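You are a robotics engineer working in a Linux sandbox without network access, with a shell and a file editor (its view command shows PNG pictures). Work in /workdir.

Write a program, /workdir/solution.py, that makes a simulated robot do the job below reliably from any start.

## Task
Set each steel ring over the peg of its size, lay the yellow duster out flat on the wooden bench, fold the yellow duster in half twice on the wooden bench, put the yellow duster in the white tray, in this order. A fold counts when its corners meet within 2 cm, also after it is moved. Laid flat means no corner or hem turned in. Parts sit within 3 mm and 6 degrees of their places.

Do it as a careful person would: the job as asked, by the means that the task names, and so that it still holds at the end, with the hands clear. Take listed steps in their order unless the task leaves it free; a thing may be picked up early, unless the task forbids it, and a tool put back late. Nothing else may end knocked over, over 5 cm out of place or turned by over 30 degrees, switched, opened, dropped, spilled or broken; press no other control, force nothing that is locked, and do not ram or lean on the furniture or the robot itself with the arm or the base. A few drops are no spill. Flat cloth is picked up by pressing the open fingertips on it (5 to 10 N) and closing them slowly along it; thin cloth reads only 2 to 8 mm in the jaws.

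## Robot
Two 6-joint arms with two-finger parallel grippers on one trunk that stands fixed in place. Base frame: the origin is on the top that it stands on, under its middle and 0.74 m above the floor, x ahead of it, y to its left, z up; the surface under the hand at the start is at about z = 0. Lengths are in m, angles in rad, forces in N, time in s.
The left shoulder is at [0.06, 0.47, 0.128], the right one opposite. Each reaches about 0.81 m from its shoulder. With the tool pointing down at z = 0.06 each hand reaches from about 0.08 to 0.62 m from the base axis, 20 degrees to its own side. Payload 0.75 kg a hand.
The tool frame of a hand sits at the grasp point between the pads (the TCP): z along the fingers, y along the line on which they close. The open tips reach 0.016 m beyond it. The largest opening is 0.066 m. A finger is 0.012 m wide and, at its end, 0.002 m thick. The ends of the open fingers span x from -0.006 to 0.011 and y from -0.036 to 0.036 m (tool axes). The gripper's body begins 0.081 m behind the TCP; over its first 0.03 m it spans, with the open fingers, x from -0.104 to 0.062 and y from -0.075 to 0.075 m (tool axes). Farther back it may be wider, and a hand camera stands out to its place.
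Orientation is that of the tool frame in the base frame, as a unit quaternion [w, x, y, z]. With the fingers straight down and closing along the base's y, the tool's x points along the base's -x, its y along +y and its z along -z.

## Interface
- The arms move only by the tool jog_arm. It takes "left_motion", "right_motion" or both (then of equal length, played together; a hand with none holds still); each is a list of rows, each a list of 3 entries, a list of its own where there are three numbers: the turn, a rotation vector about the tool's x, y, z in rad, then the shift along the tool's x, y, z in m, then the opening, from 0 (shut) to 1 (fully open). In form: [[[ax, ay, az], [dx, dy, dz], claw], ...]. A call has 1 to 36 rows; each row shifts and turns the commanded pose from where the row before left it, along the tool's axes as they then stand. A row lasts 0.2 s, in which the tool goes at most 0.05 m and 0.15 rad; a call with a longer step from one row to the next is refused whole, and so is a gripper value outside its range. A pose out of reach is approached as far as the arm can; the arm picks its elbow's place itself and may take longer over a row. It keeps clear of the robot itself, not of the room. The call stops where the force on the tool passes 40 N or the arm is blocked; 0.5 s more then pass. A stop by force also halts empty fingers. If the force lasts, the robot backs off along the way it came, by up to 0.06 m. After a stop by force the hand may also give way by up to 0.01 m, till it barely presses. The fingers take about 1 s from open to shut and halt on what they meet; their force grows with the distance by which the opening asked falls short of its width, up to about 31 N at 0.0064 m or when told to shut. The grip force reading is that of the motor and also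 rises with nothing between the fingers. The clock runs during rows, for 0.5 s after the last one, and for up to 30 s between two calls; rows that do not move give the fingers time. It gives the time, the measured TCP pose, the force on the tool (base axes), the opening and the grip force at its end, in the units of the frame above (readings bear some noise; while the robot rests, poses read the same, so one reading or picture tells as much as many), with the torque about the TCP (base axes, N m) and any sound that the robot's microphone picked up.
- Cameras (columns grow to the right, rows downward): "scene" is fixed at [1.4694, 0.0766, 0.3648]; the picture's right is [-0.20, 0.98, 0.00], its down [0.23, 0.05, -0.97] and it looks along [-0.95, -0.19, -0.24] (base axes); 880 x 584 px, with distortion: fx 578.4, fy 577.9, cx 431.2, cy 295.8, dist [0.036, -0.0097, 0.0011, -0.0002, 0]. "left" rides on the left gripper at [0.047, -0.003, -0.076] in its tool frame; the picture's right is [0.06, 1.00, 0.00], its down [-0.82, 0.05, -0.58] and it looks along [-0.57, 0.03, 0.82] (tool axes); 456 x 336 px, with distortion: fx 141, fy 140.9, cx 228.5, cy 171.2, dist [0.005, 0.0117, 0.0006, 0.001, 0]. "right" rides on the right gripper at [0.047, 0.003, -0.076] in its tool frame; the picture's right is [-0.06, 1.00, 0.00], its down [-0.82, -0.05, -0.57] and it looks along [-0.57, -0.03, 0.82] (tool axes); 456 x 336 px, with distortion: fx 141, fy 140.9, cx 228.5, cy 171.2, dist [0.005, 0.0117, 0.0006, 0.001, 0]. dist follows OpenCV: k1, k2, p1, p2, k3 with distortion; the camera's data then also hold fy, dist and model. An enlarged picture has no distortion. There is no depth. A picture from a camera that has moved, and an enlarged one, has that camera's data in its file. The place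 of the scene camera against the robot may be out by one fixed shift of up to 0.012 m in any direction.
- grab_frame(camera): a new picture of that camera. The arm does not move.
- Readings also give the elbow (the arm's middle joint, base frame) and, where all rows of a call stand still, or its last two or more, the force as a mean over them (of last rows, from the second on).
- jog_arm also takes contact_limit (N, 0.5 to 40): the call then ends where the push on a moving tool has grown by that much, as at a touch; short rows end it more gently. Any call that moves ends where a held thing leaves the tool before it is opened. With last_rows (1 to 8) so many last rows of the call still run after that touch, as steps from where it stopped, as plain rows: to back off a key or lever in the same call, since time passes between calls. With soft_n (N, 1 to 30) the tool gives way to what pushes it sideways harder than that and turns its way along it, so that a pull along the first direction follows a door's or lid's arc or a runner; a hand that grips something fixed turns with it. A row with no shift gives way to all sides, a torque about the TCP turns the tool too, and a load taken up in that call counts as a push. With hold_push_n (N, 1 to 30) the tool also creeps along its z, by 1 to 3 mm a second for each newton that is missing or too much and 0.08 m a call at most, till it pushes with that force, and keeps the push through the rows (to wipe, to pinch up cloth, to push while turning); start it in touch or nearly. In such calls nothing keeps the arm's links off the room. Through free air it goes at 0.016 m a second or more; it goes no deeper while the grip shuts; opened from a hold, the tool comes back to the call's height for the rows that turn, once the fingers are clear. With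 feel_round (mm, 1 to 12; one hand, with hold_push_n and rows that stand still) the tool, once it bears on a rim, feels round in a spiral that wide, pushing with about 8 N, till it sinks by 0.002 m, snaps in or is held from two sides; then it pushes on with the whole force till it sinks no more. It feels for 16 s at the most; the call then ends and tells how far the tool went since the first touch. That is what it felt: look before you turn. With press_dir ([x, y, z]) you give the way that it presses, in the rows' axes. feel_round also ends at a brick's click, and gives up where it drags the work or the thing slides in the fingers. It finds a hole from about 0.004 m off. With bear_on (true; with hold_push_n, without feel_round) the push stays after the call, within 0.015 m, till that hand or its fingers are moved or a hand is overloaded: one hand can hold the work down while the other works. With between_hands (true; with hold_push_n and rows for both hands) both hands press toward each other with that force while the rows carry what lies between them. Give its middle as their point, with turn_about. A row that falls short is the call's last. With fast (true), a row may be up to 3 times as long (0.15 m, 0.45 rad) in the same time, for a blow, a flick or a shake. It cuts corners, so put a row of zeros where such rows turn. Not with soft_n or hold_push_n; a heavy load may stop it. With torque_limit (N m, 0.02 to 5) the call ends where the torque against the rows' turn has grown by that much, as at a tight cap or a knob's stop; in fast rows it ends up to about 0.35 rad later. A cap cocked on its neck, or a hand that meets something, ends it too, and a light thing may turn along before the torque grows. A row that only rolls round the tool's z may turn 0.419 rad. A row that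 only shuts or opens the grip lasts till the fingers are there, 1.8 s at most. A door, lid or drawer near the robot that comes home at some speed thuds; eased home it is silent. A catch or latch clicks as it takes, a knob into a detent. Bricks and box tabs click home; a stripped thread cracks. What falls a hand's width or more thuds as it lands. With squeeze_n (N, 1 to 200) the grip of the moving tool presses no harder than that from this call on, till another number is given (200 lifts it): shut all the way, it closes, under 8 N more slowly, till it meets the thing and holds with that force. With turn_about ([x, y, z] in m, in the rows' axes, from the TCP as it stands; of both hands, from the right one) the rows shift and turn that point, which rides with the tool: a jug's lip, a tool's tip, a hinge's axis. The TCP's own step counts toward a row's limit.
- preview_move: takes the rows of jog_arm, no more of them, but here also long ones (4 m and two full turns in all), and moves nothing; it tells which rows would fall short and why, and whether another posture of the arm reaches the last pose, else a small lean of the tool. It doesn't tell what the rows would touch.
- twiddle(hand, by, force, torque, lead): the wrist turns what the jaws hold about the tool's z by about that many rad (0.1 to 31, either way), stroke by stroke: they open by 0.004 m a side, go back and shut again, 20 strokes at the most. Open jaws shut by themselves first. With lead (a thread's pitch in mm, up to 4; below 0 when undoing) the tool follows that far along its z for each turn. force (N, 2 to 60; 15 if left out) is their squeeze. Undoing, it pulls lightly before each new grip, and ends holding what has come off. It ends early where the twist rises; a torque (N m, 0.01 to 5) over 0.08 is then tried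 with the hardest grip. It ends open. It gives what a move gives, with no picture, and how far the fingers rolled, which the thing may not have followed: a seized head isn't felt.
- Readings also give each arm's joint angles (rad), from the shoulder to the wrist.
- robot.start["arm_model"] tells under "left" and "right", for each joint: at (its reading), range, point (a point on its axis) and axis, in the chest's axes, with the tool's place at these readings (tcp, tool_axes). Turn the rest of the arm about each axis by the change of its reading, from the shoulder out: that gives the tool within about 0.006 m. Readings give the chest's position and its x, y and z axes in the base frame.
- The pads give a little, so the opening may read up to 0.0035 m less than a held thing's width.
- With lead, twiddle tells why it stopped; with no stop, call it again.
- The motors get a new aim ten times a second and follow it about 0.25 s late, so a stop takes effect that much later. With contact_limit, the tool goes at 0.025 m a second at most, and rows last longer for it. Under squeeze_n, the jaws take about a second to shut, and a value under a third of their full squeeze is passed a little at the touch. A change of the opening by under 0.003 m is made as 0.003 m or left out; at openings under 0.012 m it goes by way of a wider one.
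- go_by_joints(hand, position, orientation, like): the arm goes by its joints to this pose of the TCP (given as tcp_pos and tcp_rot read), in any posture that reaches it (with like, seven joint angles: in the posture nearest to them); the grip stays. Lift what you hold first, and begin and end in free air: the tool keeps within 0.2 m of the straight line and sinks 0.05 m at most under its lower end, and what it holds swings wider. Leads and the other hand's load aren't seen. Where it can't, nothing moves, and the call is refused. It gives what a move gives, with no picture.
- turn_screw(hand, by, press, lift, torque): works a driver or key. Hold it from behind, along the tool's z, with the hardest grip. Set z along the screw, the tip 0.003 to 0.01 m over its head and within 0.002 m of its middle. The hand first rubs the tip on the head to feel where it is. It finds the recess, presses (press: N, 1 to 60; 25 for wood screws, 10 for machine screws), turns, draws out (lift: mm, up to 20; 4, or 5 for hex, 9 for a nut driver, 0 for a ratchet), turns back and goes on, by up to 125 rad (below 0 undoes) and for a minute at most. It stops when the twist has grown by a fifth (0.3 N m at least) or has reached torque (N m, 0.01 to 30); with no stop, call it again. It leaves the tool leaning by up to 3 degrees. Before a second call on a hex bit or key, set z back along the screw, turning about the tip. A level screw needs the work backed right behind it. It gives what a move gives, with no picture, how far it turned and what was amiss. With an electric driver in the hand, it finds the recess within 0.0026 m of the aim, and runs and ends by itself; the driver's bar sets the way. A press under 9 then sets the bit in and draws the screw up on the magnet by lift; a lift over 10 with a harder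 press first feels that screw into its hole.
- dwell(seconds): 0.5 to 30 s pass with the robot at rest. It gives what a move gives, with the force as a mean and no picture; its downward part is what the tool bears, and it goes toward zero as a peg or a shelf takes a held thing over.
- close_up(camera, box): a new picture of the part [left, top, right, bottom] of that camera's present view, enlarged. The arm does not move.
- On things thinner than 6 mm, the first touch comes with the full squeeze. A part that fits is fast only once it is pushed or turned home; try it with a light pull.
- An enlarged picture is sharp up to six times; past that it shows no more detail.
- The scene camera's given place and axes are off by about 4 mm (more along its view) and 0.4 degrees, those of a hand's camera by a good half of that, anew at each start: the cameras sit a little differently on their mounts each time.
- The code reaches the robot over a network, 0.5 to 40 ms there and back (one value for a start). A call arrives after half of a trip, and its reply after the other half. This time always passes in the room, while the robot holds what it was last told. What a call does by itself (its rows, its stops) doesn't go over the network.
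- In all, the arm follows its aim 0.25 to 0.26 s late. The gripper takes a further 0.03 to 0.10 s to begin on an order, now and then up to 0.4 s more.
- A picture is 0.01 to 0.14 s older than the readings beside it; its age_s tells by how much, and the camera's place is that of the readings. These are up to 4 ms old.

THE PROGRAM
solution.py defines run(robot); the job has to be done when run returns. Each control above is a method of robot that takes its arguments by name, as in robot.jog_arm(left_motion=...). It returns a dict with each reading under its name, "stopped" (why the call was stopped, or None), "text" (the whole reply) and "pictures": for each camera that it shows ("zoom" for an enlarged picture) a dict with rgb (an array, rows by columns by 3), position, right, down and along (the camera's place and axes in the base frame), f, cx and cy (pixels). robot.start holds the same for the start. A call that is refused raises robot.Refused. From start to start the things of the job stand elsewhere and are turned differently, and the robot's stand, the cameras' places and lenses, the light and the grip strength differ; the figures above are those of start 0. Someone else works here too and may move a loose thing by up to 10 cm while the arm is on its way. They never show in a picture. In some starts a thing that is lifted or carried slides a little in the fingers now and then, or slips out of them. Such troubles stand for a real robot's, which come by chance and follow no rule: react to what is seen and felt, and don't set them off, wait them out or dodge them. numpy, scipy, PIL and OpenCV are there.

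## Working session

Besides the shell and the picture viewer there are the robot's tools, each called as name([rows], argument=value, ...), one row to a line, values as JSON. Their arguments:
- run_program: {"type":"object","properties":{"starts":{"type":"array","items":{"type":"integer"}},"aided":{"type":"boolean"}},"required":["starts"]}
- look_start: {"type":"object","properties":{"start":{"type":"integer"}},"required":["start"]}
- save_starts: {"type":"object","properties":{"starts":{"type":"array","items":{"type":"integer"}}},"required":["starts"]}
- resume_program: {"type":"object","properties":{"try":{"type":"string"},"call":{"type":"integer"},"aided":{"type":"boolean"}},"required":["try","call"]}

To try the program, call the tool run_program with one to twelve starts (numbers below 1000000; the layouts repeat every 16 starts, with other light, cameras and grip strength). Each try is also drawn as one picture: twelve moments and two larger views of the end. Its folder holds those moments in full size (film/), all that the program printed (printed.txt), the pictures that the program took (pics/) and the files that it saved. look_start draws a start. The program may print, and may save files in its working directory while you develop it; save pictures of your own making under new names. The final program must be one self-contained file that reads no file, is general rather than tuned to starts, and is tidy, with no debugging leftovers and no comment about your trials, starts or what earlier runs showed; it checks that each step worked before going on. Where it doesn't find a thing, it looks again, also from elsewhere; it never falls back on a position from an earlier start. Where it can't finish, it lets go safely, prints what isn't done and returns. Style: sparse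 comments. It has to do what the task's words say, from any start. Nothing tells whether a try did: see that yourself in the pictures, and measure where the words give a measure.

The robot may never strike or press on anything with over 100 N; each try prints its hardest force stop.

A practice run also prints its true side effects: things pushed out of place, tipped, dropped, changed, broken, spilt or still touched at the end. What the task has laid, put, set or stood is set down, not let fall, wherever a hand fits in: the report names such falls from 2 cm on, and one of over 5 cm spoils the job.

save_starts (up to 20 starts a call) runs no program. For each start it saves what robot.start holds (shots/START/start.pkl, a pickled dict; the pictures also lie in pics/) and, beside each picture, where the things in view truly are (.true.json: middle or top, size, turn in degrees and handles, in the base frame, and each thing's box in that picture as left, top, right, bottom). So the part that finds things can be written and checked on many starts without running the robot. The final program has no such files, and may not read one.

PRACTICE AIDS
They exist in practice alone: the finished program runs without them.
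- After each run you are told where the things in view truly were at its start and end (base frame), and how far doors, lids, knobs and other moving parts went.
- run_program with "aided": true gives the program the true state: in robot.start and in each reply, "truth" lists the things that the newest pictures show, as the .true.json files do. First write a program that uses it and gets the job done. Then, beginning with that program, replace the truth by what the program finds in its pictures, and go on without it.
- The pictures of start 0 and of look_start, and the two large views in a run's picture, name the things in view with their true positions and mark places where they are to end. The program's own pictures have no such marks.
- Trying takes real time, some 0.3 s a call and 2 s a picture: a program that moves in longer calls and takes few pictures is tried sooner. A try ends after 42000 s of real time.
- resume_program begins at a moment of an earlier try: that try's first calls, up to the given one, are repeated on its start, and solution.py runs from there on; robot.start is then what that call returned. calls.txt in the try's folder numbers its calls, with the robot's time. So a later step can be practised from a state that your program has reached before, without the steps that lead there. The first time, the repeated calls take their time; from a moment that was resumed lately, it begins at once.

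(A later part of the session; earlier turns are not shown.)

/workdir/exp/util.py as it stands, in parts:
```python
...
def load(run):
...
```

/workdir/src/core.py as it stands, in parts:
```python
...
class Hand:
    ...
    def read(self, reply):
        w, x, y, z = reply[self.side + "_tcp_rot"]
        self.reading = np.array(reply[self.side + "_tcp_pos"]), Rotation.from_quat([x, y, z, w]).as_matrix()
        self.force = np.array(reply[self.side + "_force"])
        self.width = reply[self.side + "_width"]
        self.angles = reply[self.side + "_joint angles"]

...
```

```bash
cd /workdir; cat src/rings.py
```

```text
GRASP = np.array([0.0, 0.0, 0.010])
RED = -0.22
TURNED = 2.45
SEARCH = (("right", (0.53, -0.26), 1.3), ("right", (0.3, -0.15), 0.3), ("right", (0.57, -0.17), None),
          ("right", (0.4, -0.03), None), ("left", (0.52, -0.1), -1.4), ("left", (0.3, 0.0), -0.6),
          ("left", (0.62, 0.04), None), ("right", (0.69, -0.13), TURNED), ("right", (0.71, -0.25), TURNED),
          ("right", (0.68, -0.03), TURNED), ("right", (0.2, -0.1), None), ("right", (0.55, -0.42), -0.9),
          ("left", (0.4, 0.22), None))


class Held:
    """A ring in the jaws: its middle in tool axes, and the tool's tilt that makes it level."""

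    def __init__(self, hand, ring):
        pose = hand.now
        rot = axes_of(pose)
        axis = ring.axis @ rot
        self.bore = ring.bore
        self.middle = (ring.middle - pose[:3]) @ rot
        self.tilt = np.arctan2(-axis[0], -axis[2])


class Rings:
    """Finds the rings and sets each over its peg."""

    def __init__(self, body):
        self.body = body
        self.survey = Survey(body.hands)
        self.stand = None
        self.loose = {}
        self.seated = set()
        self.axes = dict.fromkeys(BORES, UP)
        self.unseen = dict.fromkeys(BORES, 0)
        self.tried = {bore: [] for bore in BORES}

    def missing(self):
        return [bore for bore in BORES if bore not in self.seated]

    def run(self):
        for count in range(32):
            if not self.missing():
                return
            if DEV['t'] > DEV.get('simlimit', 1e9): return  # dev
            try:
                if self.stand is None or not self.loose:
                    self.search(*((1, 0.012) if count else (6, 0.05)))
                self.fetch(min(self.loose, key=self.effort))
            except Trouble as trouble:
                pass  # PRINT
                log('TROUBLE', trouble)  # dev

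    def effort(self, bore):
        return norm(self.loose[bore].place[:3] - self.body.right.shoulder) + 0.1 * len(self.tried[bore])

    @contextmanager
    def watching(self, hand, point, distance, yaw=None):
        """Holds the camera over a point. Turned round, the hand sees a far one from above, between its fingers."""
        body, bearing = self.body, hand.bearing(point)
        if yaw != TURNED:
            body.alone(hand, hand.pose(point, yaw, spot=eye(distance, 0.24 - distance / 4)), 0.8 * distance - 0.05, grip=JAW, hold=1)
            yield
            return
        way = [hand.pose(at(hand.shoulder + 0.46 * level(bearing), 0.2), bearing + swing) for swing in (0.0, TURNED)]
        point = at(hand.shoulder + limited(at(point - hand.shoulder, 0.0), 0.715), point[2])
        pose = hand.pose(point, bearing + TURNED, spot=eye(0.25, 0.9), spare=0.02, give=BOTH)
        body.alone(hand, way[0], 0.2, grip=JAW)
        body.move({hand: [way[1], pose]}, hold=2)
        try:
            yield
        finally:
            body.move({hand: way[::-1]})

    def search(self, least, slack):
        """Looks over the bench until the stand and a ring are known."""
        looks = list(SEARCH)
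        for count, (side, place, yaw) in enumerate(looks):
            if count >= least + len(looks) - len(SEARCH) and self.stand and self.loose:
                return
            hand, centre = getattr(self.body, side), at(place, 0.0)
            with suppress(Trouble):
                with self.watching(hand, centre, 0.35, yaw):
                    DEV['tag'] = 'survey'  # dev
                    view = self.body.picture(hand, centre, 1.4)
                    for top in self.spots(view, centre, 0.3, 0.34 if least > 1 else 0.24)[:8]:
                        DEV['tag'] = 'spot'  # dev
                        close = self.body.picture(hand, top, min(6.0, 24 * norm(top - view.pos)))
                        self.note(close, fit_ring(close, top, 0.005 if least > 1 else 0.009, self.missing()), slack)
                self.survey.solve()
                view.locate()
                pegs = self.see_stand(view, centre, slack)
                self.survey.solve()
                if pegs and self.stand is None and len(looks) < len(SEARCH) + 3:
                    looks.insert(count + 1, ("right", np.mean(pegs, 0), 1.3))
            dev_marks(self)  # dev
        if self.stand is None or not self.loose:
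            raise Trouble("the stand or the rings are not to be seen")

    def spots(self, view, centre, half, least=0.3):
        """Tops of what may be rings, apart from those that are done."""
        tops = []
        for top in spot_rings(view, centre, half, least):
            raised = view.ground(view.project(top), SEAT + THICK)
            pegs = [bore for bore in BORES if self.stand and norm(raised - peg_top(self.stand.place, bore)) < 0.016]
            if not self.seated.intersection(pegs) and view.clear(top + 0.011 * ROUND).all():
                tops.append(raised if pegs else top)
        return tops

    def see_stand(self, view, centre, slack):
        """Keeps a sighting of the row of pegs if it is plain which is which; gives the tops that showed."""
        fits = {bore: fit_peg(view, top, bore, 0.004) for bore, top in spot_pegs(view, centre, 0.3).items()}
        tops = {bore: top for bore, (top, score) in fits.items() if score > 0.5}
        log('   pegs', {b: round(float(s), 2) for b, (t, s) in fits.items()})  # dev
        if len(tops) >= 4:
            first, last = max(tops), min(tops)
            yaw = heading(tops[last] - tops[first])
            place = np.r_[tops[first] - PEG_PLACE[first] * level(yaw), yaw]
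            off = np.inf if self.stand is None else norm((place - self.stand.place)[:2])
            whole = len(tops) >= 5 and (first, last) == (BORES[0], BORES[-1])
            if whole and off > 1.5 * slack:
                self.stand = Mark(place, PEG_TOP, 0.0003)
            if whole or off < min(0.025, 1.5 * slack):
                for bore, top in tops.items():
                    self.survey.add(view, self.stand, top, PEG_PLACE[bore])
        return list(tops.values())

    def note(self, view, ring, slack):
        """Keeps a sighting of a ring; False if it is a poor one or the ring is on its peg."""
        log('   ring', ring.bore, ring.top, round(np.degrees(ring.tilt)), round(ring.score, 2))  # dev
        if ring.score < 0.62 or view.clear(ring.top + ROUND * OUTER[ring.bore] / 2).mean() < 0.9:
            return False
        if self.stand and self.sits(view, ring):
            self.seated.add(ring.bore)
            self.loose.pop(ring.bore, None)
            return False
        mark = self.loose.get(ring.bore)
        if mark is None or norm(mark.place[:3] - ring.top) > slack:
            rivals = [bore for bore, other in self.loose.items() if norm(other.place[:3] - ring.top) < 0.025]
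            if (mark or rivals) and norm(ring.top - view.pos) > 0.42:
                return False
            self.loose = {bore: other for bore, other in self.loose.items() if bore not in rivals}
            mark = self.loose[ring.bore] = Mark(np.r_[ring.top, 0.0], THICK + BOARD / 2, 0.006)
        self.survey.add(view, mark, ring.top, ranged=True)
        self.axes[ring.bore] = ring.axis
        return True

    def sits(self, view, ring, peg=None, leeway=0.004):
        peg = peg_top(self.stand.place, ring.bore) if peg is None else peg
        off = norm((view.ground(view.project(ring.top), SEAT + THICK) - peg)[:2])
        return off < leeway and ring.tilt < 0.15 and ring.top[2] < SEAT + THICK + 0.011

    def fetch(self, bore):
        body, top = self.body, self.loose[bore].place[:3]

        def lean(hand):
            try:
                return hand.pose(top, spot=GRASP, spare=0.003)[4]
            except Trouble:
                return np.pi

        hand = body.right if lean(body.right) <= max(0.7, lean(body.left)) else body.left
        view, ring = self.inspect(hand, bore)
        held = self.grasp(hand, view, ring)
        try:
            if hand is body.right and self.seat(hand, held):
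                return
        except Trouble:
            self.stage(hand, held)
            raise
        self.stage(hand, held)

    def inspect(self, hand, bore):
        """A last close look at a ring, which follows it if it has been moved."""
        mark = self.loose.pop(bore)
        top = mark.place[:3]
        for _ in range(3):
            averted = self.axes[bore] @ level(hand.bearing(top)) > (0.15 if self.tried[bore] else 0.3)
            turned = norm((top - hand.shoulder)[:2]) > 0.64 and averted != self.unseen[bore] % 2
            with self.watching(hand, top, 0.17, TURNED if turned else None):
                DEV['tag'] = f'ring{bore}'  # dev
                view = self.body.picture(hand, top, 5.0 if turned else 3.0)
                ring = fit_ring(view, top, 0.009, self.missing())
                found = ring.score > 0.62 and abs(ring.top[2] - top[2]) < 0.012
                wide = None if found else self.body.picture(hand, top, 1.2)
            if found:
                if ring.bore == bore:
                    self.loose[bore] = mark
                if not self.note(view, ring, 0.007):
                    raise Trouble("that ring needs no moving")
                mark = self.loose.pop(ring.bore)
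                self.survey.solve()
                rest = THICK + self.ground_under(view, ring, mark.place[2])
                rests = ring.tilt < 0.1 and abs(mark.place[2] - rest) < 0.011
                if rests:
                    mark.height, mark.leeway = rest, 0.0005
                    self.survey.solve()
                view.locate()
                return view, Ring(mark.place[:3], ring.lean * (not rests), ring.bore, ring.score)
            spots = [spot for spot in self.spots(wide, top, 0.15)
                     if all(norm(spot - other.place[:3]) > 0.025 for other in self.loose.values())]
            if not spots:
                break
            top = min(spots, key=lambda spot: norm(spot - top))
        self.unseen[bore] += 1
        raise Trouble(f"the {bore} mm ring is not where it was")

    @staticmethod
    def ground_under(view, ring, z):
        """Height of what a level ring lies on, told by the colour round it."""
        around = ring.top - THICK * UP + ROUND * (OUTER[ring.bore] / 2 + 0.008)
        red = (yellowness(view.sample(view.logs, view.project(around))) < RED).mean()
        return BOARD * (red > 0.55 or (red > 0.15 and z > THICK + BOARD / 2))

    def clutter(self, view, centre, half, boards):
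        """Places round a point, and which of them something stands on."""
        places, logs, valid = view.plan(centre, half)
        hue = yellowness(logs)
        taken = valid & ((hue > 0.35) | (boards & (hue < RED)))
        for bore, mark in self.loose.items():
            taken |= norm((places - mark.place[:3])[..., :2]) < OUTER[bore] / 2 + 0.003
        if self.stand and centre[2] < SEAT:
            along = (places - self.stand.place[:3]) @ turn(self.stand.place[3] * UP)
            taken |= (abs(along[..., 0] - 0.12) < 0.162) & (abs(along[..., 1]) < 0.035 - 0.05 * along[..., 0])
        return places, taken

    def grasp(self, hand, view, ring):
        body = self.body
        radius = OUTER[ring.bore] / 2
        opening = min(JAW, 2 * radius + 0.02)
        places, taken = self.clutter(view, at(ring.middle, max(0.0, ring.middle[2] - THICK / 2)), 0.06, ring.middle[2] < 0.013)
        wanted = body.right.pose(peg_top(self.stand.place, ring.bore) + 0.03 * UP, spot=GRASP)[4]
        choices = []
        for swing in np.radians(np.arange(-90, 91, 10)):
            yaw = hand.bearing(ring.middle) + swing
            ahead, aside = ring.axis @ level(yaw), ring.axis @ level(yaw + np.pi / 2)
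            tilt = np.clip(wanted - np.arcsin(ahead), -0.45, 0.6)
            try:
                pose = hand.pose(ring.middle + (0.002 + 0.003 * ring.tilt) * UP, yaw, tilt, GRASP, 0.006)
            except Trouble:
                continue
            local = abs((places - ring.middle) @ turn(yaw * UP))
            fingers = (local[..., 0] < 0.011) & (local[..., 1] > radius) & (local[..., 1] < opening / 2 + 0.007)
            cost = 6 * taken[fingers].mean() + 0.25 * swing ** 2 + 3 * abs(aside) + 3 * abs(pose[4] - tilt)
            cost += sum(np.cos(yaw - tried) ** 6 for tried in self.tried[ring.bore][-3:])
            choices.append((cost + 20 * max(0.0, abs(pose[4]) - 0.85), pose))
        if not choices:
            raise Trouble(f"the {ring.bore} mm ring is out of reach")
        pose = min(choices, key=lambda choice: choice[0])[1]
        dev_grasp(hand, ring, pose)  # dev
        body.ease({hand: moved(pose, (0.016 + radius * np.sin(ring.tilt) / 2) * UP)}, 0.0025, grip=opening)
        for push in range(3):
            if hand.now[2] < pose[2] + 0.002 or (push and hand.force[2] > 9):
                break
            body.shift(hand, (pose[2] - hand.now[2]) * UP, speed=0.06)
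        if hand.now[2] < pose[2] + 0.006 + 0.008 * ring.tilt:
            body.move({hand: hand.aim}, grip=0.0)
            if -0.004 < hand.width - 2 * radius < 0.0013:
                held = Held(hand, ring)
                body.rise(hand, hand.now[2] + 0.02)
                return held
            body.move({hand: hand.aim}, grip=opening)
        body.rise(hand, pose[2] + 0.035)
        self.tried[ring.bore].append(pose[3])
        self.loose[ring.bore] = Mark(np.r_[ring.top, 0.0], ring.top[2], 0.006)
        raise Trouble(f"the {ring.bore} mm ring was not gripped well")

    @staticmethod
    def check_grip(hand, held):
        if hand.width < OUTER[held.bore] - 0.008:
            raise Trouble(f"the {held.bore} mm ring slipped out")

    def stage(self, hand, held):
        """Sets a held ring down on free bench, where the right hand can take it squarely."""
        body, centre = self.body, np.array([0.26, -0.04, 0.0])
        if hand.width < 0.015:
            return
        tilt = np.clip(held.tilt, -0.4, 0.85)
        body.alone(hand, hand.pose(at(centre, 0.05) + 0.07 * level(hand.bearing(centre)), tilt=tilt, spot=held.middle), 0.1)
        self.check_grip(hand, held)
        DEV['tag'] = 'stage'  # dev
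        view = body.picture(hand, centre, 1.0)
        places, taken = self.clutter(view, centre, 0.12, True)
        for top in spot_rings(view, centre, 0.14):
            taken |= norm(places - top) < 0.03
        room = np.minimum(cv2.distanceTransform((~taken).astype(np.uint8), cv2.DIST_L2, 5) * GRID, 0.06)
        spot = places[np.unravel_index((room - 0.3 * norm(places - centre)).argmax(), room.shape)]
        lowest = THICK / 2 + OUTER[held.bore] / 2 * abs(np.sin(tilt - held.tilt))
        pose = hand.pose(at(spot, lowest + 0.008), tilt=tilt, spot=held.middle, spare=0.003)
        body.move({hand: moved(pose, 0.05 * UP)})
        body.ease({hand: pose}, 0.006)
        body.shift(hand, -0.007 * UP)
        body.move({hand: hand.aim}, grip=OUTER[held.bore] + 0.016)
        body.rise(hand, hand.now[2] + 0.03)
        self.loose[held.bore] = Mark(np.r_[at(spot, THICK), 0.0], THICK, 0.006)

    def sight(self, hand, held):
        """Measures the peg and the held ring in one picture."""
        top = peg_top(self.stand.place, held.bore)
        self.body.travel({hand: hand.pose(top, tilt=held.tilt, spot=eye(0.14, -0.02))}, 0.1, hold=1)
        self.check_grip(hand, held)
        rot = axes_of(hand.now)
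        guess = hand.now[:3] + rot @ held.middle + THICK / 2 * UP
        DEV['tag'] = f'peg{held.bore}'  # dev
        view = self.body.picture(hand, 0.35 * top + 0.65 * guess, 2.2)
        peg, score = fit_peg(view, top, held.bore, 0.008)
        log('   peg', (peg - top) * 1000, round(score, 2))  # dev
        if score < 0.45:
            self.stand, stand = None, self.stand
            self.see_stand(self.body.picture(hand, top, 1.0), top, 0.0)
            raise Trouble(f"the {held.bore} mm peg is not where it was")
        if norm(peg - top) > 0.004:
            self.stand = Mark(self.stand.place + np.r_[peg - top, 0.0], PEG_TOP, 0.0003)
        self.survey.add(view, self.stand, peg, PEG_PLACE[held.bore])
        self.survey.solve()
        pixel = view.project(peg)
        view.locate()
        ring = fit_ring(view, guess, 0.009, [held.bore], 0.004, known=True)
        peg = view.ground(pixel, PEG_TOP)
        dev_held(hand, held, ring, peg)  # dev
        if ring.score < 0.3:
            raise Trouble(f"the {held.bore} mm ring is not to be seen in the jaws")
        return peg, Held(hand, ring)

    def seat(self, hand, held):
        """Brings a held ring down over its peg. False if it has to be gripped anew."""
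        body, drift = self.body, np.zeros(3)
        for dither in (0.0, -0.0012, 0.0012):
            top = peg_top(self.stand.place, held.bore)
            if not -0.3 < held.tilt < 0.6 or hand.pose(top + 0.025 * UP, None, held.tilt, held.middle, 0.003)[4] > held.tilt + 0.05:
                return False
            peg, seen = self.sight(hand, held)
            held.middle = seen.middle
            held.tilt += (seen.tilt - held.tilt) * (1.0 if abs(seen.tilt - held.tilt) > 0.05 else 0.7)
            over = peg + (THICK / 2 + 0.004) * UP + dither * level(hand.bearing(peg))
            goal = hand.pose(over - drift, None, held.tilt, held.middle, 0.003)
            if goal[4] > held.tilt + 0.05 or held.tilt > 0.7:
                return False
            body.ease({hand: goal}, 0.0009)
            self.check_grip(hand, held)
            dev_over(self, hand, held, peg)  # dev
            width = hand.width
            for step in (0.008, 0.006, 0.005, 0.004, 0.004):
                body.shift(hand, -step * UP)
                sunk, astray = goal[2] - hand.now[2], at(hand.now - goal, 0.0)
                log('   sunk', (hand.now - goal) * 1000)  # dev
                if sunk < 0.005 and norm(astray - drift) > 0.003:
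                    drift = 0.6 * astray
                    break
                if sunk > 0.0155 or hand.force[2] > 11:
                    break
            if sunk > (0.0132 if hand.width > width - 0.0015 else 0.015):
                body.move({hand: hand.aim}, grip=OUTER[held.bore] + 0.012)
                self.confirm(hand, held.bore, peg)
                return True
            body.rise(hand, goal[2] + 0.012)
        return False

    def confirm(self, hand, bore, peg):
        top = at(peg, SEAT + THICK)
        self.body.move({hand: [moved(hand.aim, 0.045 * UP), hand.pose(top, tilt=0.2, spot=eye(0.16, 0.25))]}, hold=1)
        DEV['tag'] = f'placed{bore}'  # dev
        view = self.body.picture(hand, top, 3.0)
        ring = fit_ring(view, top, 0.012, [bore], known=True)
        dev_placed(view, ring, peg)  # dev
        if ring.score > 0.35 and self.sits(view, ring, peg):
            self.seated.add(bore)
        else:
            self.loose[bore] = Mark(np.r_[ring.top, 0.0], ring.top[2], 0.006)
```

```bash
cd /workdir; cat src/see.py | sed -n 1,300p; grep -n -v '^  \[' runs/028_start137/log.txt | grep -n -A70 'slipped' | head -150
```

```text
BORES = (30, 24, 20, 16, 12, 8)
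OUTER = dict(zip(BORES, (0.0534, 0.0473, 0.0423, 0.0373, 0.0322, 0.0272)))
PEG_PLACE = dict(zip(BORES, (0.0, 0.0611, 0.1167, 0.1673, 0.2128, 0.2533)))
THICK = 0.014
CHAMFER = 0.0009
BOARD = 0.010
SEAT = 0.0263
PEG_TOP = 0.043
GRID = 0.0015
ROUND = np.stack([level(a) for a in np.linspace(0, 2 * np.pi, 36, endpoint=False)])


class View:
    """An undistorted picture from a hand's camera."""

    def __init__(self, picture, hand):
        self.hand, self.reading, self.opening = hand, hand.reading, hand.width
        self.focal = picture["f"]
        self.middle = np.array([picture["cx"], picture["cy"]])
        pos, rot = self.reading
        axes = Rotation.from_matrix(np.c_[picture["right"], picture["down"], picture["along"]]).as_matrix()
        self.swing = (rot @ hand.mount[1]).T @ axes
        self.locate()
        self.rgb = picture["rgb"]
        self.logs = np.log(cv2.GaussianBlur(self.rgb.astype(np.float32), (0, 0), 0.8) + 6)
        light = np.exp(self.logs).mean(2)
        self.layers = np.dstack([light / np.median(light), 1.5 * (self.logs[..., 0] - self.logs[..., 2])])

    def locate(self):
        self.pos, rot = self.hand.camera(self.reading)
        self.rot = rot @ self.swing

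    def clear(self, points):
        """Which points are in the picture and not behind a finger."""
        pos, rot = self.hand.true(*self.reading)
        lens, rays = (self.pos - pos) @ rot, (points - self.pos) @ rot
        near = lens + rays * (lens[0] - 0.012) / np.maximum(-rays[..., :1], 1e-6)
        far = lens + rays / np.maximum(-rays[..., :1] / (lens[0] + 0.007), rays[..., 2:] / (TIP - lens[2]))
        aside = abs(near[..., 1]) - self.opening / 2
        hidden = (near[..., 2] < TIP + 0.004 - 0.4 * np.maximum(0, aside - 0.005)) & (abs(far[..., 1]) > self.opening / 2 - 0.005)
        return self.inside(self.project(points)) & ~hidden

    def plan(self, centre, half):
        """The ground round a point as seen from above: places, log colours and where they are valid."""
        ticks = np.arange(-half, half + GRID / 2, GRID)
        places = centre + np.stack(np.meshgrid(ticks, ticks, [0.0], indexing="ij"), -1)[:, :, 0]
        valid = self.clear(places)
        if valid.sum() < 100:
            raise Trouble("the camera does not show the place")
        return places, self.sample(self.logs, self.project(places)), valid

    def project(self, points):
        local = (points - self.pos) @ self.rot
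        return self.focal * local[..., :2] / np.maximum(local[..., 2:], 1e-3) + self.middle

    def ground(self, pixels, z):
        flat = (pixels - self.middle) / self.focal
        rays = np.concatenate([flat, np.ones_like(flat[..., :1])], -1) @ self.rot.T
        return self.pos + rays * (z - self.pos[2]) / np.minimum(rays[..., 2:], -0.02)

    def inside(self, pixels, margin=2):
        return ((pixels >= margin) & (pixels < np.array(self.rgb.shape[1::-1]) - margin)).all(-1)

    def pixel(self, point):
        """Size of a pixel at the point."""
        return (point - self.pos) @ self.rot[:, 2] / self.focal

    @staticmethod
    def sample(image, pixels):
        flat = pixels.reshape(-1, pixels.shape[-2], 2).astype(np.float32)
        values = np.concatenate([cv2.remap(image, part, None, cv2.INTER_LINEAR, borderMode=cv2.BORDER_REPLICATE)
                                 for part in np.array_split(flat, len(flat) // 30000 + 1)])
        return values.reshape(pixels.shape[:-1] + image.shape[2:])

    def grain(self, blur):
        """Edge directions as doubled angles, of nearly unit length where an edge is clear."""
        smooth = cv2.GaussianBlur(self.layers, (0, 0), blur)
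        slope = (np.gradient(smooth, axis=1) + 1j * np.gradient(smooth, axis=0)) * blur
        field = (slope ** 2).sum(2) / ((abs(slope) ** 2).sum(2) + 0.07 ** 2)
        return np.dstack([field.real, field.imag]).astype(np.float32)

    def normals(self, points, tangents):
        pixels = self.project(points)
        along = unit(self.project(points + 1e-4 * tangents) - pixels)
        return pixels, along[..., ::-1] * [1, -1]

    def agreement(self, grain, points, tangents):
        pixels, across = self.normals(points, tangents)
        doubled = np.stack([across[..., 0] ** 2 - across[..., 1] ** 2, 2 * across[..., 0] * across[..., 1]], -1)
        return (self.sample(grain, pixels) * doubled).sum(-1) * self.inside(pixels)

    def snap(self, model, start, spread, windows):
        """Fits model(x) -> (points, tangents) to the edges nearby; gives x and which points lie on one."""
        x = np.array(start, float)
        for window in windows:
            points, tangents = model(x)
            pixels, across = self.normals(points, tangents)
            size = self.pixel(points.mean(0))
            span = max(2.5, window / size)
            steps = np.linspace(-span, span, 41)
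            profile = self.sample(self.layers, pixels[:, None] + across[:, None] * steps[:, None])
            strength = norm(gaussian_filter1d(profile, 1.5, axis=1, order=1, mode="nearest")) * 20 / span
            peak = (strength * np.exp(-0.7 * (steps / span) ** 2)).argmax(1)
            weight = strength ** 2 * (abs(np.arange(41) - peak[:, None]) <= 3) + 1e-12
            edges = pixels + across * ((weight * steps).sum(1) / weight.sum(1))[:, None]
            seen = self.inside(pixels, 4) & (strength[np.arange(len(peak)), peak] > 0.025) & (abs(peak - 20) < 18)
            noise = max(0.5, 0.12 * span)

            def misfit(x):
                off = ((self.project(model(x)[0]) - edges) * across).sum(1) / noise
                return np.r_[np.sign(off) * np.sqrt(np.log1p(off ** 2)) * seen, (x - start) / spread]

            x = least_squares(misfit, x, x_scale=spread, max_nfev=12).x
        return x, seen & (abs(misfit(x)[:len(seen)]) < 1.3)


def ring_edges(top, lean, bore, sight=None, bias=0.0):
    """Rims of a ring's upper face, with its chamfers if a line of sight is given; lean is its turn about x and y."""
    axes = turn(np.r_[lean, 0.0])
    spokes, axis = ROUND @ axes.T, axes[:, 2]
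    outward = np.r_[spokes, -spokes]
    rims = np.r_[spokes * OUTER[bore] / 2, spokes * bore / 2000] + bias * outward
    if sight is None:
        rims -= CHAMFER * np.r_[0.45 * spokes, -spokes]
    else:
        rims -= CHAMFER * np.where(((outward + axis) @ sight < 0)[:, None], axis, outward)
    return np.asarray(top)[..., None, :] + rims, np.cross(axis, outward)


class Ring:
    def __init__(self, top, lean, bore, score):
        self.top, self.lean, self.bore, self.score = top, lean, bore, score
        self.axis = turn(np.r_[lean, 0.0])[:, 2]
        self.middle = top - self.axis * THICK / 2
        self.tilt = norm(lean)


def fit_ring(view, top, reach, bores, depth=0.008, known=False):
    """The ring whose upper face best fits the picture within reach of top."""
    step = max(0.0013, reach / 9)
    grain = view.grain(max(1.0, 0.7 * step / view.pixel(top)))
    sight = unit(top - view.pos)
    side = unit(np.cross(sight, level(0.3)))
    ticks = np.arange(-reach, reach + 1e-6, step)
    places = np.array([top + a * side + b * np.cross(sight, side) for a in ticks for b in ticks if np.hypot(a, b) <= reach])
    places = view.ground(view.project(places), top[2])
    tilts = [np.zeros(2)] + [lean * spoke[:2] for lean in (0.28, 0.55) for spoke in ROUND[::4 if lean < 0.4 else 3]]
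    tilts = [lean for lean in tilts if not lean.any() or turn(np.r_[lean, 0.0])[:, 2] @ sight < -0.3]
    sight = None if known else sight
    trials = []
    for bore in bores:
        for lean in tilts:
            tops = np.concatenate([places + unit(places - view.pos) * d for d in ((0.0,) if lean.any() else (-depth, 0.0, depth))])
            points, tangents = ring_edges(tops, lean, bore, sight)
            match = view.agreement(grain, points[:, ::2], tangents[::2]).mean(1)
            trials.append((match.max() - 0.1 * norm(lean), bore, np.r_[tops[match.argmax()], lean, 0.0]))
    grain = view.grain(max(1.0, 0.0005 / view.pixel(top)))

    def refine(bore, start, sight, windows):
        def model(x):
            return ring_edges(x[:3], x[3:5], bore, sight, x[5])
        x, _ = view.snap(model, start, np.array([0.006, 0.006, 0.006, 0.15, 0.15, 0.0001]), windows)
        return Ring(x[:3], x[3:5], bore, view.agreement(grain, *model(x)).mean())

    rings = [refine(bore, start, sight, (0.003, 0.002, 0.0012, 0.001))
             for _, bore, start in sorted(trials, key=lambda trial: -trial[0])[:4]]
    ring = max(rings, key=lambda ring: ring.score - 0.1 * ring.tilt - 4 * abs(ring.top[2] - top[2]))
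    face = refine(ring.bore, np.r_[ring.top, ring.lean, 0.0], None, (0.0012, 0.001))
    return Ring(face.top, face.lean, ring.bore, max(ring.score, face.score))


def peaks(score, least, apart):
    found = np.argwhere((score == maximum_filter(score, apart)) & (score > least))
    return sorted(map(tuple, found), key=lambda index: -score[index])


def yellowness(logs):
    """About 0 for wood and greys, above for yellow, below for red."""
    return 2.25 * logs[..., 1] - 1.25 * logs[..., 0] - logs[..., 2]


def band(image, inner, outer):
    """Mean of a plan image over a circular band round each place."""
    count = int(outer / GRID) + 1
    radius = norm(np.mgrid[-count:count + 1, -count:count + 1].T) * GRID
    kernel = np.clip((outer - radius) / GRID + 0.5, 0, 1) * (radius >= inner)
    return cv2.filter2D(image.astype(np.float32), -1, kernel / kernel.sum())


def spot_rings(view, centre, half, least=0.34):
    """Places that look like a bright grey band round a hole."""
    places, logs, valid = view.plan(at(centre, THICK + BOARD / 2), half)
    light, warmth = logs.mean(2), logs[..., 0] - logs[..., 2]
    cold = np.percentile(warmth[valid], 85) - warmth
    steel = np.clip((cold - 0.19) / 0.14, 0, 1) * np.clip((light - np.median(light[valid]) + 0.3) / 0.2, 0, 1)
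    steel *= valid & (cold < 1.0)
    scores = [band(steel, bore / 2000, outer / 2) - 0.55 * band(steel, 0, bore / 2500)
              - 0.55 * band(steel, outer / 2 + 0.002, outer / 2 + 0.008) for bore, outer in OUTER.items()]
    return [places[index] for index in peaks(np.max(scores, 0) * valid, least, 31)]


def peg_top(stand, bore):
    """A stand is [x, y, z, yaw] of the top of its largest peg."""
    return stand[:3] + PEG_PLACE[bore] * level(stand[3])


def fit_peg(view, top, bore, reach):
    """The place and score of the peg's top that best fits the picture within reach of top."""
    far = ROUND @ unit(at(top - view.pos, 0)) > 0
    tangents = np.cross(UP, ROUND)

    def model(x):
        rim = ROUND * (bore / 2000 - 0.0005 + x[2]) - np.outer(np.where(far, 0.0015, PEG_TOP - SEAT), UP)
        return at(x, top[2]) + rim, tangents

    step = max(0.0008, reach / 8)
    ticks = np.arange(-reach, reach + 1e-6, step)
    shifts = np.stack(np.meshgrid(ticks, ticks, [0.0]), -1).reshape(-1, 1, 3)
    grain = view.grain(max(1.0, 0.7 * step / view.pixel(top)))
    match = view.agreement(grain, model(at(top, 0))[0] + shifts, tangents).mean(1)
    x, _ = view.snap(model, at(top, 0) + shifts[match.argmax(), 0], np.array([0.003, 0.003, 0.0003]), (0.002, 0.0012, 0.001))
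    return at(x, top[2]), view.agreement(view.grain(max(1.0, 0.0005 / view.pixel(top))), *model(x)).mean()


def spot_pegs(view, centre, half, least=3.6):
    """{bore: top} for a row of dark grey discs with the stand's spacing and sizes."""
    places, logs, valid = view.plan(at(centre, (PEG_TOP + SEAT) / 2), half)
    row, sizes = np.array(list(PEG_PLACE.values())), np.array(BORES) / 2000 - 0.0005
    red = 2 * logs[..., 0] - logs[..., 2]
    scores = np.array([band(red, size + 0.002, size + 0.006) - band(red, 0.4 * size, size + 0.0005) for size in sizes])
    rough = np.array([abs(band(red, 0.4 * size, size) - band(red, 0, 0.5 * size)) for size in sizes])
    scores = (scores - rough) * (band(valid, 0, 0.006) > 0.9)
    found = peaks(scores.max(0), 0.35, 17)[:30]
    spots, radii = np.array([places[i] for i in found]), np.array([sizes[scores[:, i, j].argmax()] for i, j in found])
    best, pegs = least, {}
    for i, j in np.ndindex(len(spots), len(spots)):
        for k in range(4):
            scale = norm(spots[j] - spots[i]) / (row[k + 2] - row[k])
            if abs(scale - 1) < 0.15:
                guesses = spots[i] + np.outer((row - row[k]) * scale, unit(spots[j] - spots[i]))
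                misses = (norm(guesses[:, None] - spots) / 0.012) ** 2 + ((radii - sizes[:, None] * scale) / 0.005) ** 2
                fits = np.maximum(0, 1 - misses.min(1))
                if fits.sum() - abs(scale - 1) > best:
                    best = fits.sum() - abs(scale - 1)
                    pegs = {bore: spots[n] for bore, n, fit in zip(BORES, misses.argmin(1), fits) if fit > 0}
    return {bore: view.ground(view.project(spot + UP * (PEG_TOP - SEAT) / 2), PEG_TOP) for bore, spot in pegs.items()}


class Mark:
    """A thing that stays in place while it is seen from several sides: [x, y, z, yaw]."""

    def __init__(self, place, height, leeway):
        self.place, self.height, self.leeway = np.array(place, float), height, leeway


class Survey:
    """Learns the arms' errors and the marks' places together from sightings."""

    def __init__(self, hands):
        self.hands = hands
        self.sightings = []

    def add(self, view, mark, point, along=0.0, ranged=False):
        pos, rot = view.hand.camera(view.reading)
        self.sightings.append((view.hand, view.reading, (point - pos) @ rot, mark, along, ranged))

    def solve(self):
        marks = list({id(sighting[3]): sighting[3] for sighting in self.sightings}.values())
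        count = len(ARM_ERRORS)
        for sweep in range(4):
            weights = np.concatenate([1 / ARM_ERRORS] * 2 + [[1, 1, 1 / mark.leeway, 1] for mark in marks])
            misses = np.concatenate([-hand.errors for hand in self.hands]
                                    + [[0, 0, mark.height - mark.place[2], 0] for mark in marks])
            matrix, values, frames = [np.diag(weights)], [weights * misses], {}
            for hand, reading, local, mark, along, ranged in self.sightings:
                if id(reading) not in frames:
                    frames[id(reading)] = hand.camera(reading) + hand.joints(*reading)
                pos, rot, points, axes = frames[id(reading)]
                ray, distance = rot @ unit(local), norm(local)
                point = mark.place[:3] + along * level(mark.place[3])
                slopes = np.zeros((3, len(weights)))
                first, place = count * self.hands.index(hand), 2 * count + 4 * marks.index(mark)
                slopes[:, first:first + count] = np.r_[np.cross(axes, point - points), np.eye(3),
                                                       np.cross(reading[1].T, point - pos), reading[1].T].T
                slopes[:, place:place + 4] = -np.c_[np.eye(3), along * level(mark.place[3] + np.pi / 2)]
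                scale = (np.eye(3) - np.outer(ray, ray)) / (0.0005 + 0.002 * distance)
                scale += np.outer(ray, ray) / (distance * (0.015 if ranged else 1.0))
                miss = scale @ (point - pos - rot @ local)
                trust = 1 / np.sqrt(1 + miss @ miss / (400, 36, 9, 9)[sweep])
                matrix.append(trust * scale @ slopes)
                values.append(trust * miss)
            matrix = np.vstack(matrix)
            change = np.linalg.solve(matrix.T @ matrix, matrix.T @ np.concatenate(values))
            for hand, part in zip(self.hands, change[:2 * count].reshape(2, -1)):
                hand.errors = hand.errors + part
            for mark, part in zip(marks, change[2 * count:].reshape(-1, 4)):
                mark.place = mark.place + part
        if marks: log('   survey misses', np.sort([norm(v) for v in values[1:]])[[len(values) // 2 - 1, -1]], len(values) - 1)  # dev
181:267:TROUBLE the 12 mm ring slipped out
182-269:  pic 47 right ring8
183-270:   ring 8 [0.4933 0.0353 0.0145] 1 0.92
184-271:   survey misses [0.3583 1.1537] 36
185-272:   survey misses [0.4281 1.1377] 36
186-273:GRASP right 8 [0.4932 0.0359 0.0071] tilt 0 swing 0 tool 25 err [ 0.2 -3.1  0.1] 0
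187-276:   ease [ -1.6859  -1.9001  -5.67     1.6385 -14.6313   0.6101]
188-279:   ease [-1.1441  0.0302 -4.0297  0.5327 -5.2503  1.1145]
189-287:  pic 48 right peg8
190-288:   peg [0.1444 0.3864 0.    ] 0.8
191-289:   survey misses [0.4294 1.1389] 37
192-290:HELD 8 score 0.83 was [ 1.3 -1.4 13.5] 25.6 seen [ 1.8 -0.  14.7] 25.5 lean [ 1.9 -4.7] relerr [-1.   0.5 -0.8] ringz -0.8 tilt 5
193-293:   ease [ -0.7973  -0.2957  -6.7707   1.5018 -16.8416   0.0474]
194-296:   ease [-1.2569  0.8655  9.0458  0.6415 10.68    0.4666]
195-299:   ease [-1.4491  1.5615 -1.6413  1.8835 -3.2226  3.402 ]
196-300:OVER 8 [-0.3  1.  10. ] 0
197-302:   sunk [-0.8928 -0.0219 -9.0145  3.9073  0.0457  0.3455]
198-304:   sunk [ -0.6115   0.3176 -11.0028   4.3353   1.9677  -0.1125]
199-306:   sunk [ -0.6374   0.2804 -14.3885   2.9267   3.9903  -0.035 ]
200-308:   sunk [ -0.8737  -0.1363 -19.2816   4.2859   6.2649  -0.4968]
201-311:  pic 49 right placed8
202-312:PLACED 8 score 0.93 off [-1.7 -0.1] z 39.8 tilt 0.3 true [ -0.3   0.  -10. ] 0
203-314:  pic 50 left ring30
204-315:   ring 30 [0.6491 0.0353 0.0138] 1 0.92
205-316:   survey misses [0.3681 1.1468] 38
206-317:   survey misses [0.3754 1.144 ] 38
207-318:GRASP left 30 [0.6493 0.0357 0.007 ] tilt 0 swing 0 tool 39 err [ 1.3 -2.3  0. ] 0
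208-321:   ease [ -3.1326  -3.9112   1.1238   7.9434   5.6682 -11.2325]
209-324:   ease [ -3.7561   0.4366 -13.4413  -5.1075  -7.7975   0.293 ]
210-327:   ease [ -0.2257   2.2613  -3.0303  -8.52   -11.5448   4.4418]
211-334:  pic 51 left stage
212-338:   ease [ -1.7194   4.7627  -6.4476   0.5662 -14.2329   3.2414]
213-345:  pic 52 right ring30
214-346:   ring 30 [ 0.265  -0.0378  0.0114] 1 0.91
215-347:   survey misses [0.3778 1.1472] 39
216-348:   survey misses [0.3983 1.1644] 39
217-349:GRASP right 30 [ 0.2647 -0.0382  0.0069] tilt 0 swing 0 tool 0 err [ 2.7 -3.2 -0.1] 0
218-352:   ease [ 0.5856 -0.4252 -0.5128 -2.114   0.4872  4.4811]
219-358:  pic 53 right peg30
220-359:   peg [ 0.7223 -0.2158  0.    ] 0.75
221-360:   survey misses [0.4211 1.1799] 40
222-361:HELD 30 score 0.83 was [-1.8 -1.  11.3] -0.2 seen [-2.2 -0.5 13.4] -0.9 lean [-0.7  0.9] relerr [-0.7  0.4 -1. ] ringz -1.0 tilt 1
223-364:   ease [-1.8066 -1.2359 -2.9164  0.4876 -6.6612  5.3832]
224-367:   ease [-3.4097  2.9369  0.2241 14.8579  1.7194  4.6788]
225-370:   ease [-0.0108  0.6357 -2.0512  4.2708  0.3315  0.8803]
226-371:OVER 30 [ 1.  0. 10.] 1
227-373:   sunk [-0.055   0.6076 -9.3272  7.7155  1.5183 -1.2288]
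228-375:   sunk [ -0.0933   0.2214 -15.4567   5.836   -2.2586   0.317 ]
229-377:   sunk [ -0.4337   0.0811 -20.2311   6.5816   1.5345  -0.6614]
230-380:  pic 54 right placed30
231-381:PLACED 30 score 0.96 off [-1. -0.] z 39.0 tilt 0.2 true [ -0.   0. -10.] 0
232-383:  pic 55 right survey
233-384:  pic 56 right spot
234-385:   ring 12 [ 0.4099 -0.3511  0.0269] 11 0.18
235-386:  pic 57 right spot
236-387:   ring 12 [ 0.3438 -0.3226  0.0255] 10 0.12
237-388:   survey misses [0.4211 1.1799] 40
238-389:   pegs {30: 0.71, 24: 0.76, 20: 0.74, 16: 0.65, 12: 0.23}
239-390:   survey misses [0.471  1.3312] 44
240-391:MARKS stand [ 0.4127 -0.2011  0.0431  0.0006] {}
241-392:   errors left [  4.5   0.4  -0.2 -11.4  17.3 -18.2   2.5  -1.4   0.8   0.6  -1.7  -0.4  -1.5   0.2  -0. ]
242-393:   errors right [ 13.6  -1.   -1.2 -49.1 -20.4 -40.7  -2.5   1.4  -2.3  -2.3   2.2  -1.4  -0.7   2.    1.6]
243-395:  pic 58 right survey
244-396:  pic 59 right spot
245-397:   ring 12 [ 0.3253 -0.3511  0.0211] 21 0.3
246-398:  pic 60 right spot
247-399:   ring 12 [ 0.333  -0.4203  0.0287] 17 0.12
248-400:  pic 61 right spot
249-401:   ring 12 [ 0.377  -0.3983  0.014 ] 14 0.2
250-402:  pic 62 right spot
251-403:   ring 12 [ 0.2573 -0.3814  0.0143] 19 0.17
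```

```bash
cd /workdir; sed -n 232,268p runs/028_start137/log.txt | cut -c1-260; grep -v '^  \[' runs/028_start137/log.txt | sed -n 252,400p | grep -v 'errors\|misses' | cut -c1-200
```

```text
   ring 12 [0.3917 0.0856 0.0136] 1 0.89
   survey misses [0.3817 1.1574] 34
   survey misses [0.3929 1.1512] 34
GRASP right 12 [0.3913 0.0858 0.007 ] tilt 0 swing 0 tool 16 err [ 1.3 -3.2 -0. ] 0
  [422s t=105.3 #114] R [0.388, 0.086, 0.04, 1.041, 0.292, 0.006] e [5.4, -5.3, -16.8][-10, -27, -19] F [7.2, 11.8, -0.3] w 51.8
  [424s t=106.3 #115] R [0.385, 0.089, 0.051, 1.044, 0.307, 0.019] e [4.5, -7.5, -28.6][-6, -50, -17] F [1.1, 0.3, -3.8] w 51.8
   ease [ -0.8592  -2.1805 -11.816    3.9193 -23.486    2.6822]
  [430s t=108.2 #116] R [0.391, 0.09, 0.078, 1.031, 0.349, 0.006] e [5.2, -6.0, -21.7][-8, -38, -19] F [10.4, 15.6, -1.0] w 51.8
  [434s t=109.3 #117] R [0.385, 0.089, 0.056, 1.042, 0.318, 0.019] e [6.5, -4.0, -8.0][-11, -16, -19] F [3.5, 5.9, 1.3] w 51.8
   ease [ 1.2406  1.9309 13.7067 -2.6906 21.7594  0.6475]
  [439s t=111.1 #118] R [0.389, 0.087, 0.057, 1.036, 0.315, 0.008] e [6.8, -3.1, -9.5][-5, -17, -22] F [4.2, 7.7, 1.3] w 51.8
  [442s t=112.0 #119] R [0.383, 0.087, 0.044, 1.038, 0.297, 0.022] e [7.0, -5.7, -16.7][-5, -28, -21] F [9.1, 13.8, -0.3] w 51.8
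   ease [  0.1998  -2.5521  -7.1383   0.3617 -11.1295   0.5921]
  [444s t=112.7 #120] R [0.383, 0.087, 0.035, 1.038, 0.297, 0.022] e [6.3, -6.6, -18.8][-1, -33, -21] F [8.0, 13.1, -0.8] w 51.8
  [449s t=113.8 #121] R [0.383, 0.087, 0.035, 1.038, 0.297, 0.022] e [5.9, -7.2, -18.7][-2, -35, -20] F [4.1, 5.2, 0.0] w 30.5
  [452s t=114.8 #122] R [0.383, 0.087, 0.07, 1.038, 0.297, 0.022] e [6.4, -6.2, -12.5][0, -27, -23] F [-6.2, -11.0, -2.9] w 30.5
  [462s t=117.7 #123] R [0.643, -0.193, 0.122, 0.443, 0.423, -0.0] e [-5.8, -4.1, -4.1][3, -18, -11] F [-15.1, -6.1, -3.9] w 30.5
  pic 46 right peg12
   peg [-0.3115  0.3136  0.    ] 0.72
   survey misses [0.3372 1.1576] 35
HELD 12 score 0.84 was [-4.   1.2 10.9] 15.0 seen [-4.7  0.6 12.9] 14.8 lean [ 2.8 -8. ] relerr [-1.3 -0.9 -0.1] ringz -0.1 tilt 8
  [469s t=119.2 #125] R [0.618, -0.202, 0.071, 0.451, 0.272, 0.006] e [2.0, -4.5, 4.1][-11, -3, -10] F [-0.7, -0.5, 0.5] w 30.5
  [471s t=119.9 #126] R [0.617, -0.201, 0.061, 0.454, 0.263, 0.01] e [2.5, -4.7, 3.8][-6, 0, -8] F [-0.1, -0.4, 2.1] w 30.5
   ease [ 0.502  -0.2    -0.3149  4.952   3.9025  2.0912]
OVER 12 [ 1.2  1.  11. ] 0
  [474s t=120.7 #127] R [0.617, -0.201, 0.053, 0.454, 0.263, 0.01] e [3.3, -3.8, 6.4][-2, 4, -10] F [1.0, 0.5, 4.7] w 30.5
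   sunk [ 1.2758  0.6675 -5.6928  8.2902  7.9289  0.8528]
  [478s t=121.5 #128] R [0.617, -0.201, 0.047, 0.454, 0.263, 0.01] e [3.5, -3.4, 10.7][3, 8, -13] F [0.0, -0.2, 9.9] w 28.1
   sunk [ 1.4662  1.1103 -7.3548 13.1483 11.188  -2.6824]
  [481s t=122.2 #129] R [0.617, -0.201, 0.042, 0.454, 0.263, 0.01] e [3.6, -3.3, 15.6][1, 10, -13] F [1.1, 0.8, 14.2] w 28.1
   sunk [ 1.561   1.2254 -7.4394 11.3443 13.2276 -2.8588]
  [486s t=123.7 #130] R [0.617, -0.201, 0.077, 0.454, 0.263, 0.01] e [0.9, -4.5, -2.6][-1, -12, -10] F [8.7, 4.3, 1.1] w 0.0 stopped in row 2 (right hand): the held thing left the tool; the commanded pose is now the measured one
  [488s t=124.4 #131] R [0.617, -0.205, 0.092, 0.453, 0.251, 0.0] e [-2.3, -1.0, -7.6][0, -13, -1] F [-6.2, -3.4, -2.8] w 0.0
  [494s t=126.0 #132] R [0.643, -0.193, 0.122, 0.443, 0.419, -0.0] e [-1.0, -1.1, -6.8][0, -21, -1] F [-4.5, -2.3, -2.7] w 0.0
  [496s t=126.7 #133] L [0.3, 0.33, 0.229, -0.528, -0.002, -0.001] e [-0.9, -2.6, -3.4][0, -3, 7] F [0.3, 0.3, 0.1] w 66.0 R [0.643, -0.193, 0.122, 0.443, 0.419, -0.0] e [-1.3, -0.9, -13.9][0, -23, -2] F [0.8, 0.3, 0.3] w 0.0
TROUBLE the 12 mm ring slipped out
  [504s t=130.1 #134] R [0.478, 0.019, 0.104, 0.863, 0.4, -0.0] e [-5.7, -1.0, -13.2][5, -31, -4] F [-10.5, -12.1, -1.7] w 66.0
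  pic 63 right spot
   ring 12 [ 0.3705 -0.4129  0.0194] 13 0.09
  pic 64 right spot
   ring 12 [ 0.4201 -0.4236  0.0186] 37 0.12
  pic 65 right spot
   ring 12 [ 0.2906 -0.359   0.0312] 11 0.23
  pic 66 right spot
   ring 12 [ 0.2798 -0.3486  0.0185] 28 0.21
   pegs {30: 0.68, 24: 0.63, 20: 0.63, 16: 0.58}
MARKS stand [ 0.4131 -0.201   0.0432  0.0006] {}
  pic 67 right survey
  pic 68 right spot
   ring 12 [ 0.4451 -0.2024  0.0454] 10 0.12
  pic 69 right spot
   ring 12 [0.4223 0.0791 0.0151] 6 0.05
   pegs {24: 0.93, 20: 0.88, 16: 0.77, 12: 0.18, 8: 0.58}
MARKS stand [ 0.4129 -0.2012  0.0433  0.0012] {}
  pic 70 right survey
  pic 71 right spot
   ring 12 [ 0.4572 -0.1987  0.0309] 37 0.23
  pic 72 right spot
   ring 12 [0.4986 0.2533 0.0229] 18 0.3
   pegs {30: 0.65, 24: 0.44, 20: 0.61, 16: 0.63, 12: 0.29, 8: 0.41}
MARKS stand [ 0.4129 -0.2012  0.0433  0.0012] {}
  pic 73 left survey
   pegs {}
MARKS stand [ 0.4129 -0.2012  0.0433  0.0012] {}
  pic 74 left survey
  pic 75 left spot
   ring 12 [ 0.4401 -0.2176  0.0255] 29 0.27
  pic 76 left spot
   ring 12 [0.51   0.2646 0.0121] 13 0.29
  pic 77 left spot
   ring 12 [0.4575 0.1902 0.0232] 18 0.17
   pegs {}
MARKS stand [ 0.4129 -0.2012  0.0433  0.0012] {}
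  pic 78 left survey
  pic 79 left spot
   ring 12 [ 0.4384 -0.2328  0.0273] 18 0.14
   pegs {}
MARKS stand [ 0.4129 -0.2012  0.0433  0.0012] {}
  pic 80 right survey
  pic 81 right spot
   ring 12 [ 0.6382 -0.1933  0.0453] 56 0.84
   pegs {}
MARKS stand [ 0.413  -0.2009  0.0432  0.0008] {12: [6.0, 2.0, -10.0]}
  pic 82 right ring12
  pic 83 right ring12
TROUBLE the 12 mm ring is not where it was
  pic 84 right survey
  pic 85 right spot
   ring 12 [ 0.4119 -0.3467  0.0232] 34 0.24
  pic 86 right spot
   ring 12 [ 0.3559 -0.3256  0.0181] 10 0.11
   pegs {30: 0.74, 24: 0.75, 20: 0.69, 16: 0.63, 12: 0.29}
MARKS stand [ 0.4127 -0.2008  0.0433  0.0017] {}
  pic 87 right survey
  pic 88 right spot
   ring 12 [ 0.3253 -0.3532  0.0157] 35 0.27
  pic 89 right spot
   ring 12 [ 0.3323 -0.4182  0.0293] 17 0.12
  pic 90 right spot
   ring 12 [ 0.3729 -0.3914  0.0216] 15 0.2
  pic 91 right spot
   ring 12 [ 0.2368 -0.366   0.0165] 21 0.24
  pic 92 right spot
   ring 12 [ 0.3836 -0.3458  0.0231] 19 0.18
  pic 93 right spot
   ring 12 [ 0.4152 -0.4109  0.0118] 39 0.2
  pic 94 right spot
   ring 12 [ 0.4586 -0.1991  0.0144] 18 0.14
  pic 95 right spot
   ring 12 [ 0.2906 -0.3467  0.0227] 28 0.21
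   pegs {30: 0.66, 24: 0.67, 20: 0.61, 16: 0.56}
MARKS stand [ 0.4127 -0.2007  0.0433  0.0017] {}
  pic 96 right survey
  pic 97 right spot
   ring 12 [0.4221 0.0726 0.0185] 12 0.04
  pic 98 right spot
   ring 12 [ 0.6374 -0.197   0.0046] 20 0.19
   pegs {24: 0.93, 20: 0.88, 16: 0.77, 12: 0.22, 8: 0.5}
MARKS stand [ 0.4127 -0.2007  0.0433  0.0017] {}
  pic 99 right survey
  pic 100 right spot
   ring 12 [ 0.4471 -0.2092  0.0317] 31 0.2
  pic 101 right spot
   ring 12 [0.493  0.2568 0.0208] 15 0.3
   pegs {30: 0.72, 24: 0.59, 20: 0.71, 16: 0.65, 12: 0.27, 8: 0.38}
MARKS stand [ 0.4131 -0.2006  0.0433  0.0024] {}
  pic 102 left survey
  pic 103 left spot
   ring 12 [ 0.6113 -0.2248  0.0245] 6 0.13
   pegs {}
MARKS stand [ 0.4131 -0.2006  0.0433  0.0024] {}
  pic 104 left survey
  pic 105 left spot
   ring 12 [ 0.4479 -0.216   0.0186] 23 0.17
  pic 106 left spot
   ring 12 [ 0.5784 -0.2049  0.0236] 16 0.27
  pic 107 left spot
   ring 12 [0.5088 0.2651 0.0134] 13 0.29
```

```bash
cd /workdir; cat exp/util.py; python3 exp/util.py 4 400 '(peg12#46|survey#(55|67|70|80)|spot#81|ring12#(82|83))#' runs/028_start137; python3 - <<'E'
exec(open('/workdir/exp/off.py').read())
import pickle
E=load('runs/028_start137') if False else None
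E
sed -n 1,60p exp/off.py
```

```text
import pickle, cv2, numpy as np, sys, glob, os
from PIL import Image, ImageDraw
def load(run):
    if not run.startswith('/'): run='/workdir/runs/'+run
    L=[]
    with open(run+'/log.pkl','rb') as f:
        while True:
            try: e=pickle.load(f)
            except Exception: break
            L.append(e)
    return L
def pic(e):
    return dict(e['pic'],rgb=cv2.imdecode(np.frombuffer(e['png'],np.uint8),1))
def grid(items,out='/tmp/a.png',cols=6,w=300,aspect=0.7):
    if os.path.exists(out): os.remove(out)
    h=int(w*aspect); m=Image.new('RGB',(w*cols,h*((len(items)+cols-1)//cols)))
    for k,it in enumerate(items):
        if it is None: continue
        rgb,t=it; i=Image.fromarray(rgb); s=min(w/i.width,h/i.height); i=i.resize((int(i.width*s),int(i.height*s)),Image.LANCZOS); ImageDraw.Draw(i).text((3,3),t,fill=(0,255,0)); m.paste(i,(k%cols*w,k//cols*h))
    m.save(out)
if __name__=='__main__':
    # util.py cols w tagregex runs...
    import re
    cols,w,rx=int(sys.argv[1]),int(sys.argv[2]),sys.argv[3]; items=[]
    for r in sys.argv[4:]:
        r=os.path.basename(r.rstrip('/'))
        row=[(pic(e)['rgb'],f"{r.split('start')[-1]}:{e['n']} {e['tag']}") for e in load(r) if re.search(rx,e['tag']+'#'+str(e['n'])+'#'+e['cam'])]
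        items+=row+([None]*(-len(row)%cols) if len(row)>cols//2 else [])
    grid(items,cols=cols,w=w)
"""offline helpers: exec(open('/workdir/exp/off.py').read())"""
import sys,time,os,pickle,json; sys.path.insert(0,'/workdir/exp')
from util import *
def log(*a): pass
exec(open('/workdir/src/core.py').read()+open('/workdir/src/see.py').read()+open('/workdir/src/sheet.py').read())
NM={'eight':8,'twelve':12,'sixteen':16,'twenty':20,'twenty-four':24,'thirty':30}
def truth(e): return {NM[t['name'].split()[0]]:t for t in e['truth'] or [] if 'setting ring' in t['name']}
def thing(e,name): return ([t for t in e['truth'] or [] if name in t['name']]+[None])[0]
def hands(s):
    st=pickle.load(open(f'/workdir/shots/{s%16}/start.pkl','rb')); return {k:Hand(k,st) for k in ('left','right')}
def view(e,H):
    h=H[e['cam']]; h.read(e['read'])
    if 'errors' in e: h.errors=e['errors']
    return View(pic(e),h)
def dot(im,v,p,c=(0,255,0),r=3):
    for u in v.project(np.atleast_2d(p)): cv2.circle(im,(int(u[0]),int(u[1])),r,c,-1)
def drawn(v,s,scale=1):
    im=cv2.resize(v.rgb,None,fx=scale,fy=scale)
    cv2.polylines(im,[(v.project(s.outline)*scale).astype(np.int32)],True,(255,0,255),1)
    for c in s.corners:
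        u=(v.project(c.tip)*scale).astype(int); w=(v.project(c.tip+c.inward*.02)*scale).astype(int); cv2.line(im,tuple(map(int,u)),tuple(map(int,w)),(0,0,255),2); cv2.putText(im,f'{c.flaw:.1f}',tuple(map(int,u)),0,.6,(0,0,0),2)
    return im
def middle_of(v): return v.ground(np.array(v.rgb.shape[1::-1])/2.,0.)
np.set_printoptions(precision=4,suppress=True,linewidth=200)
```

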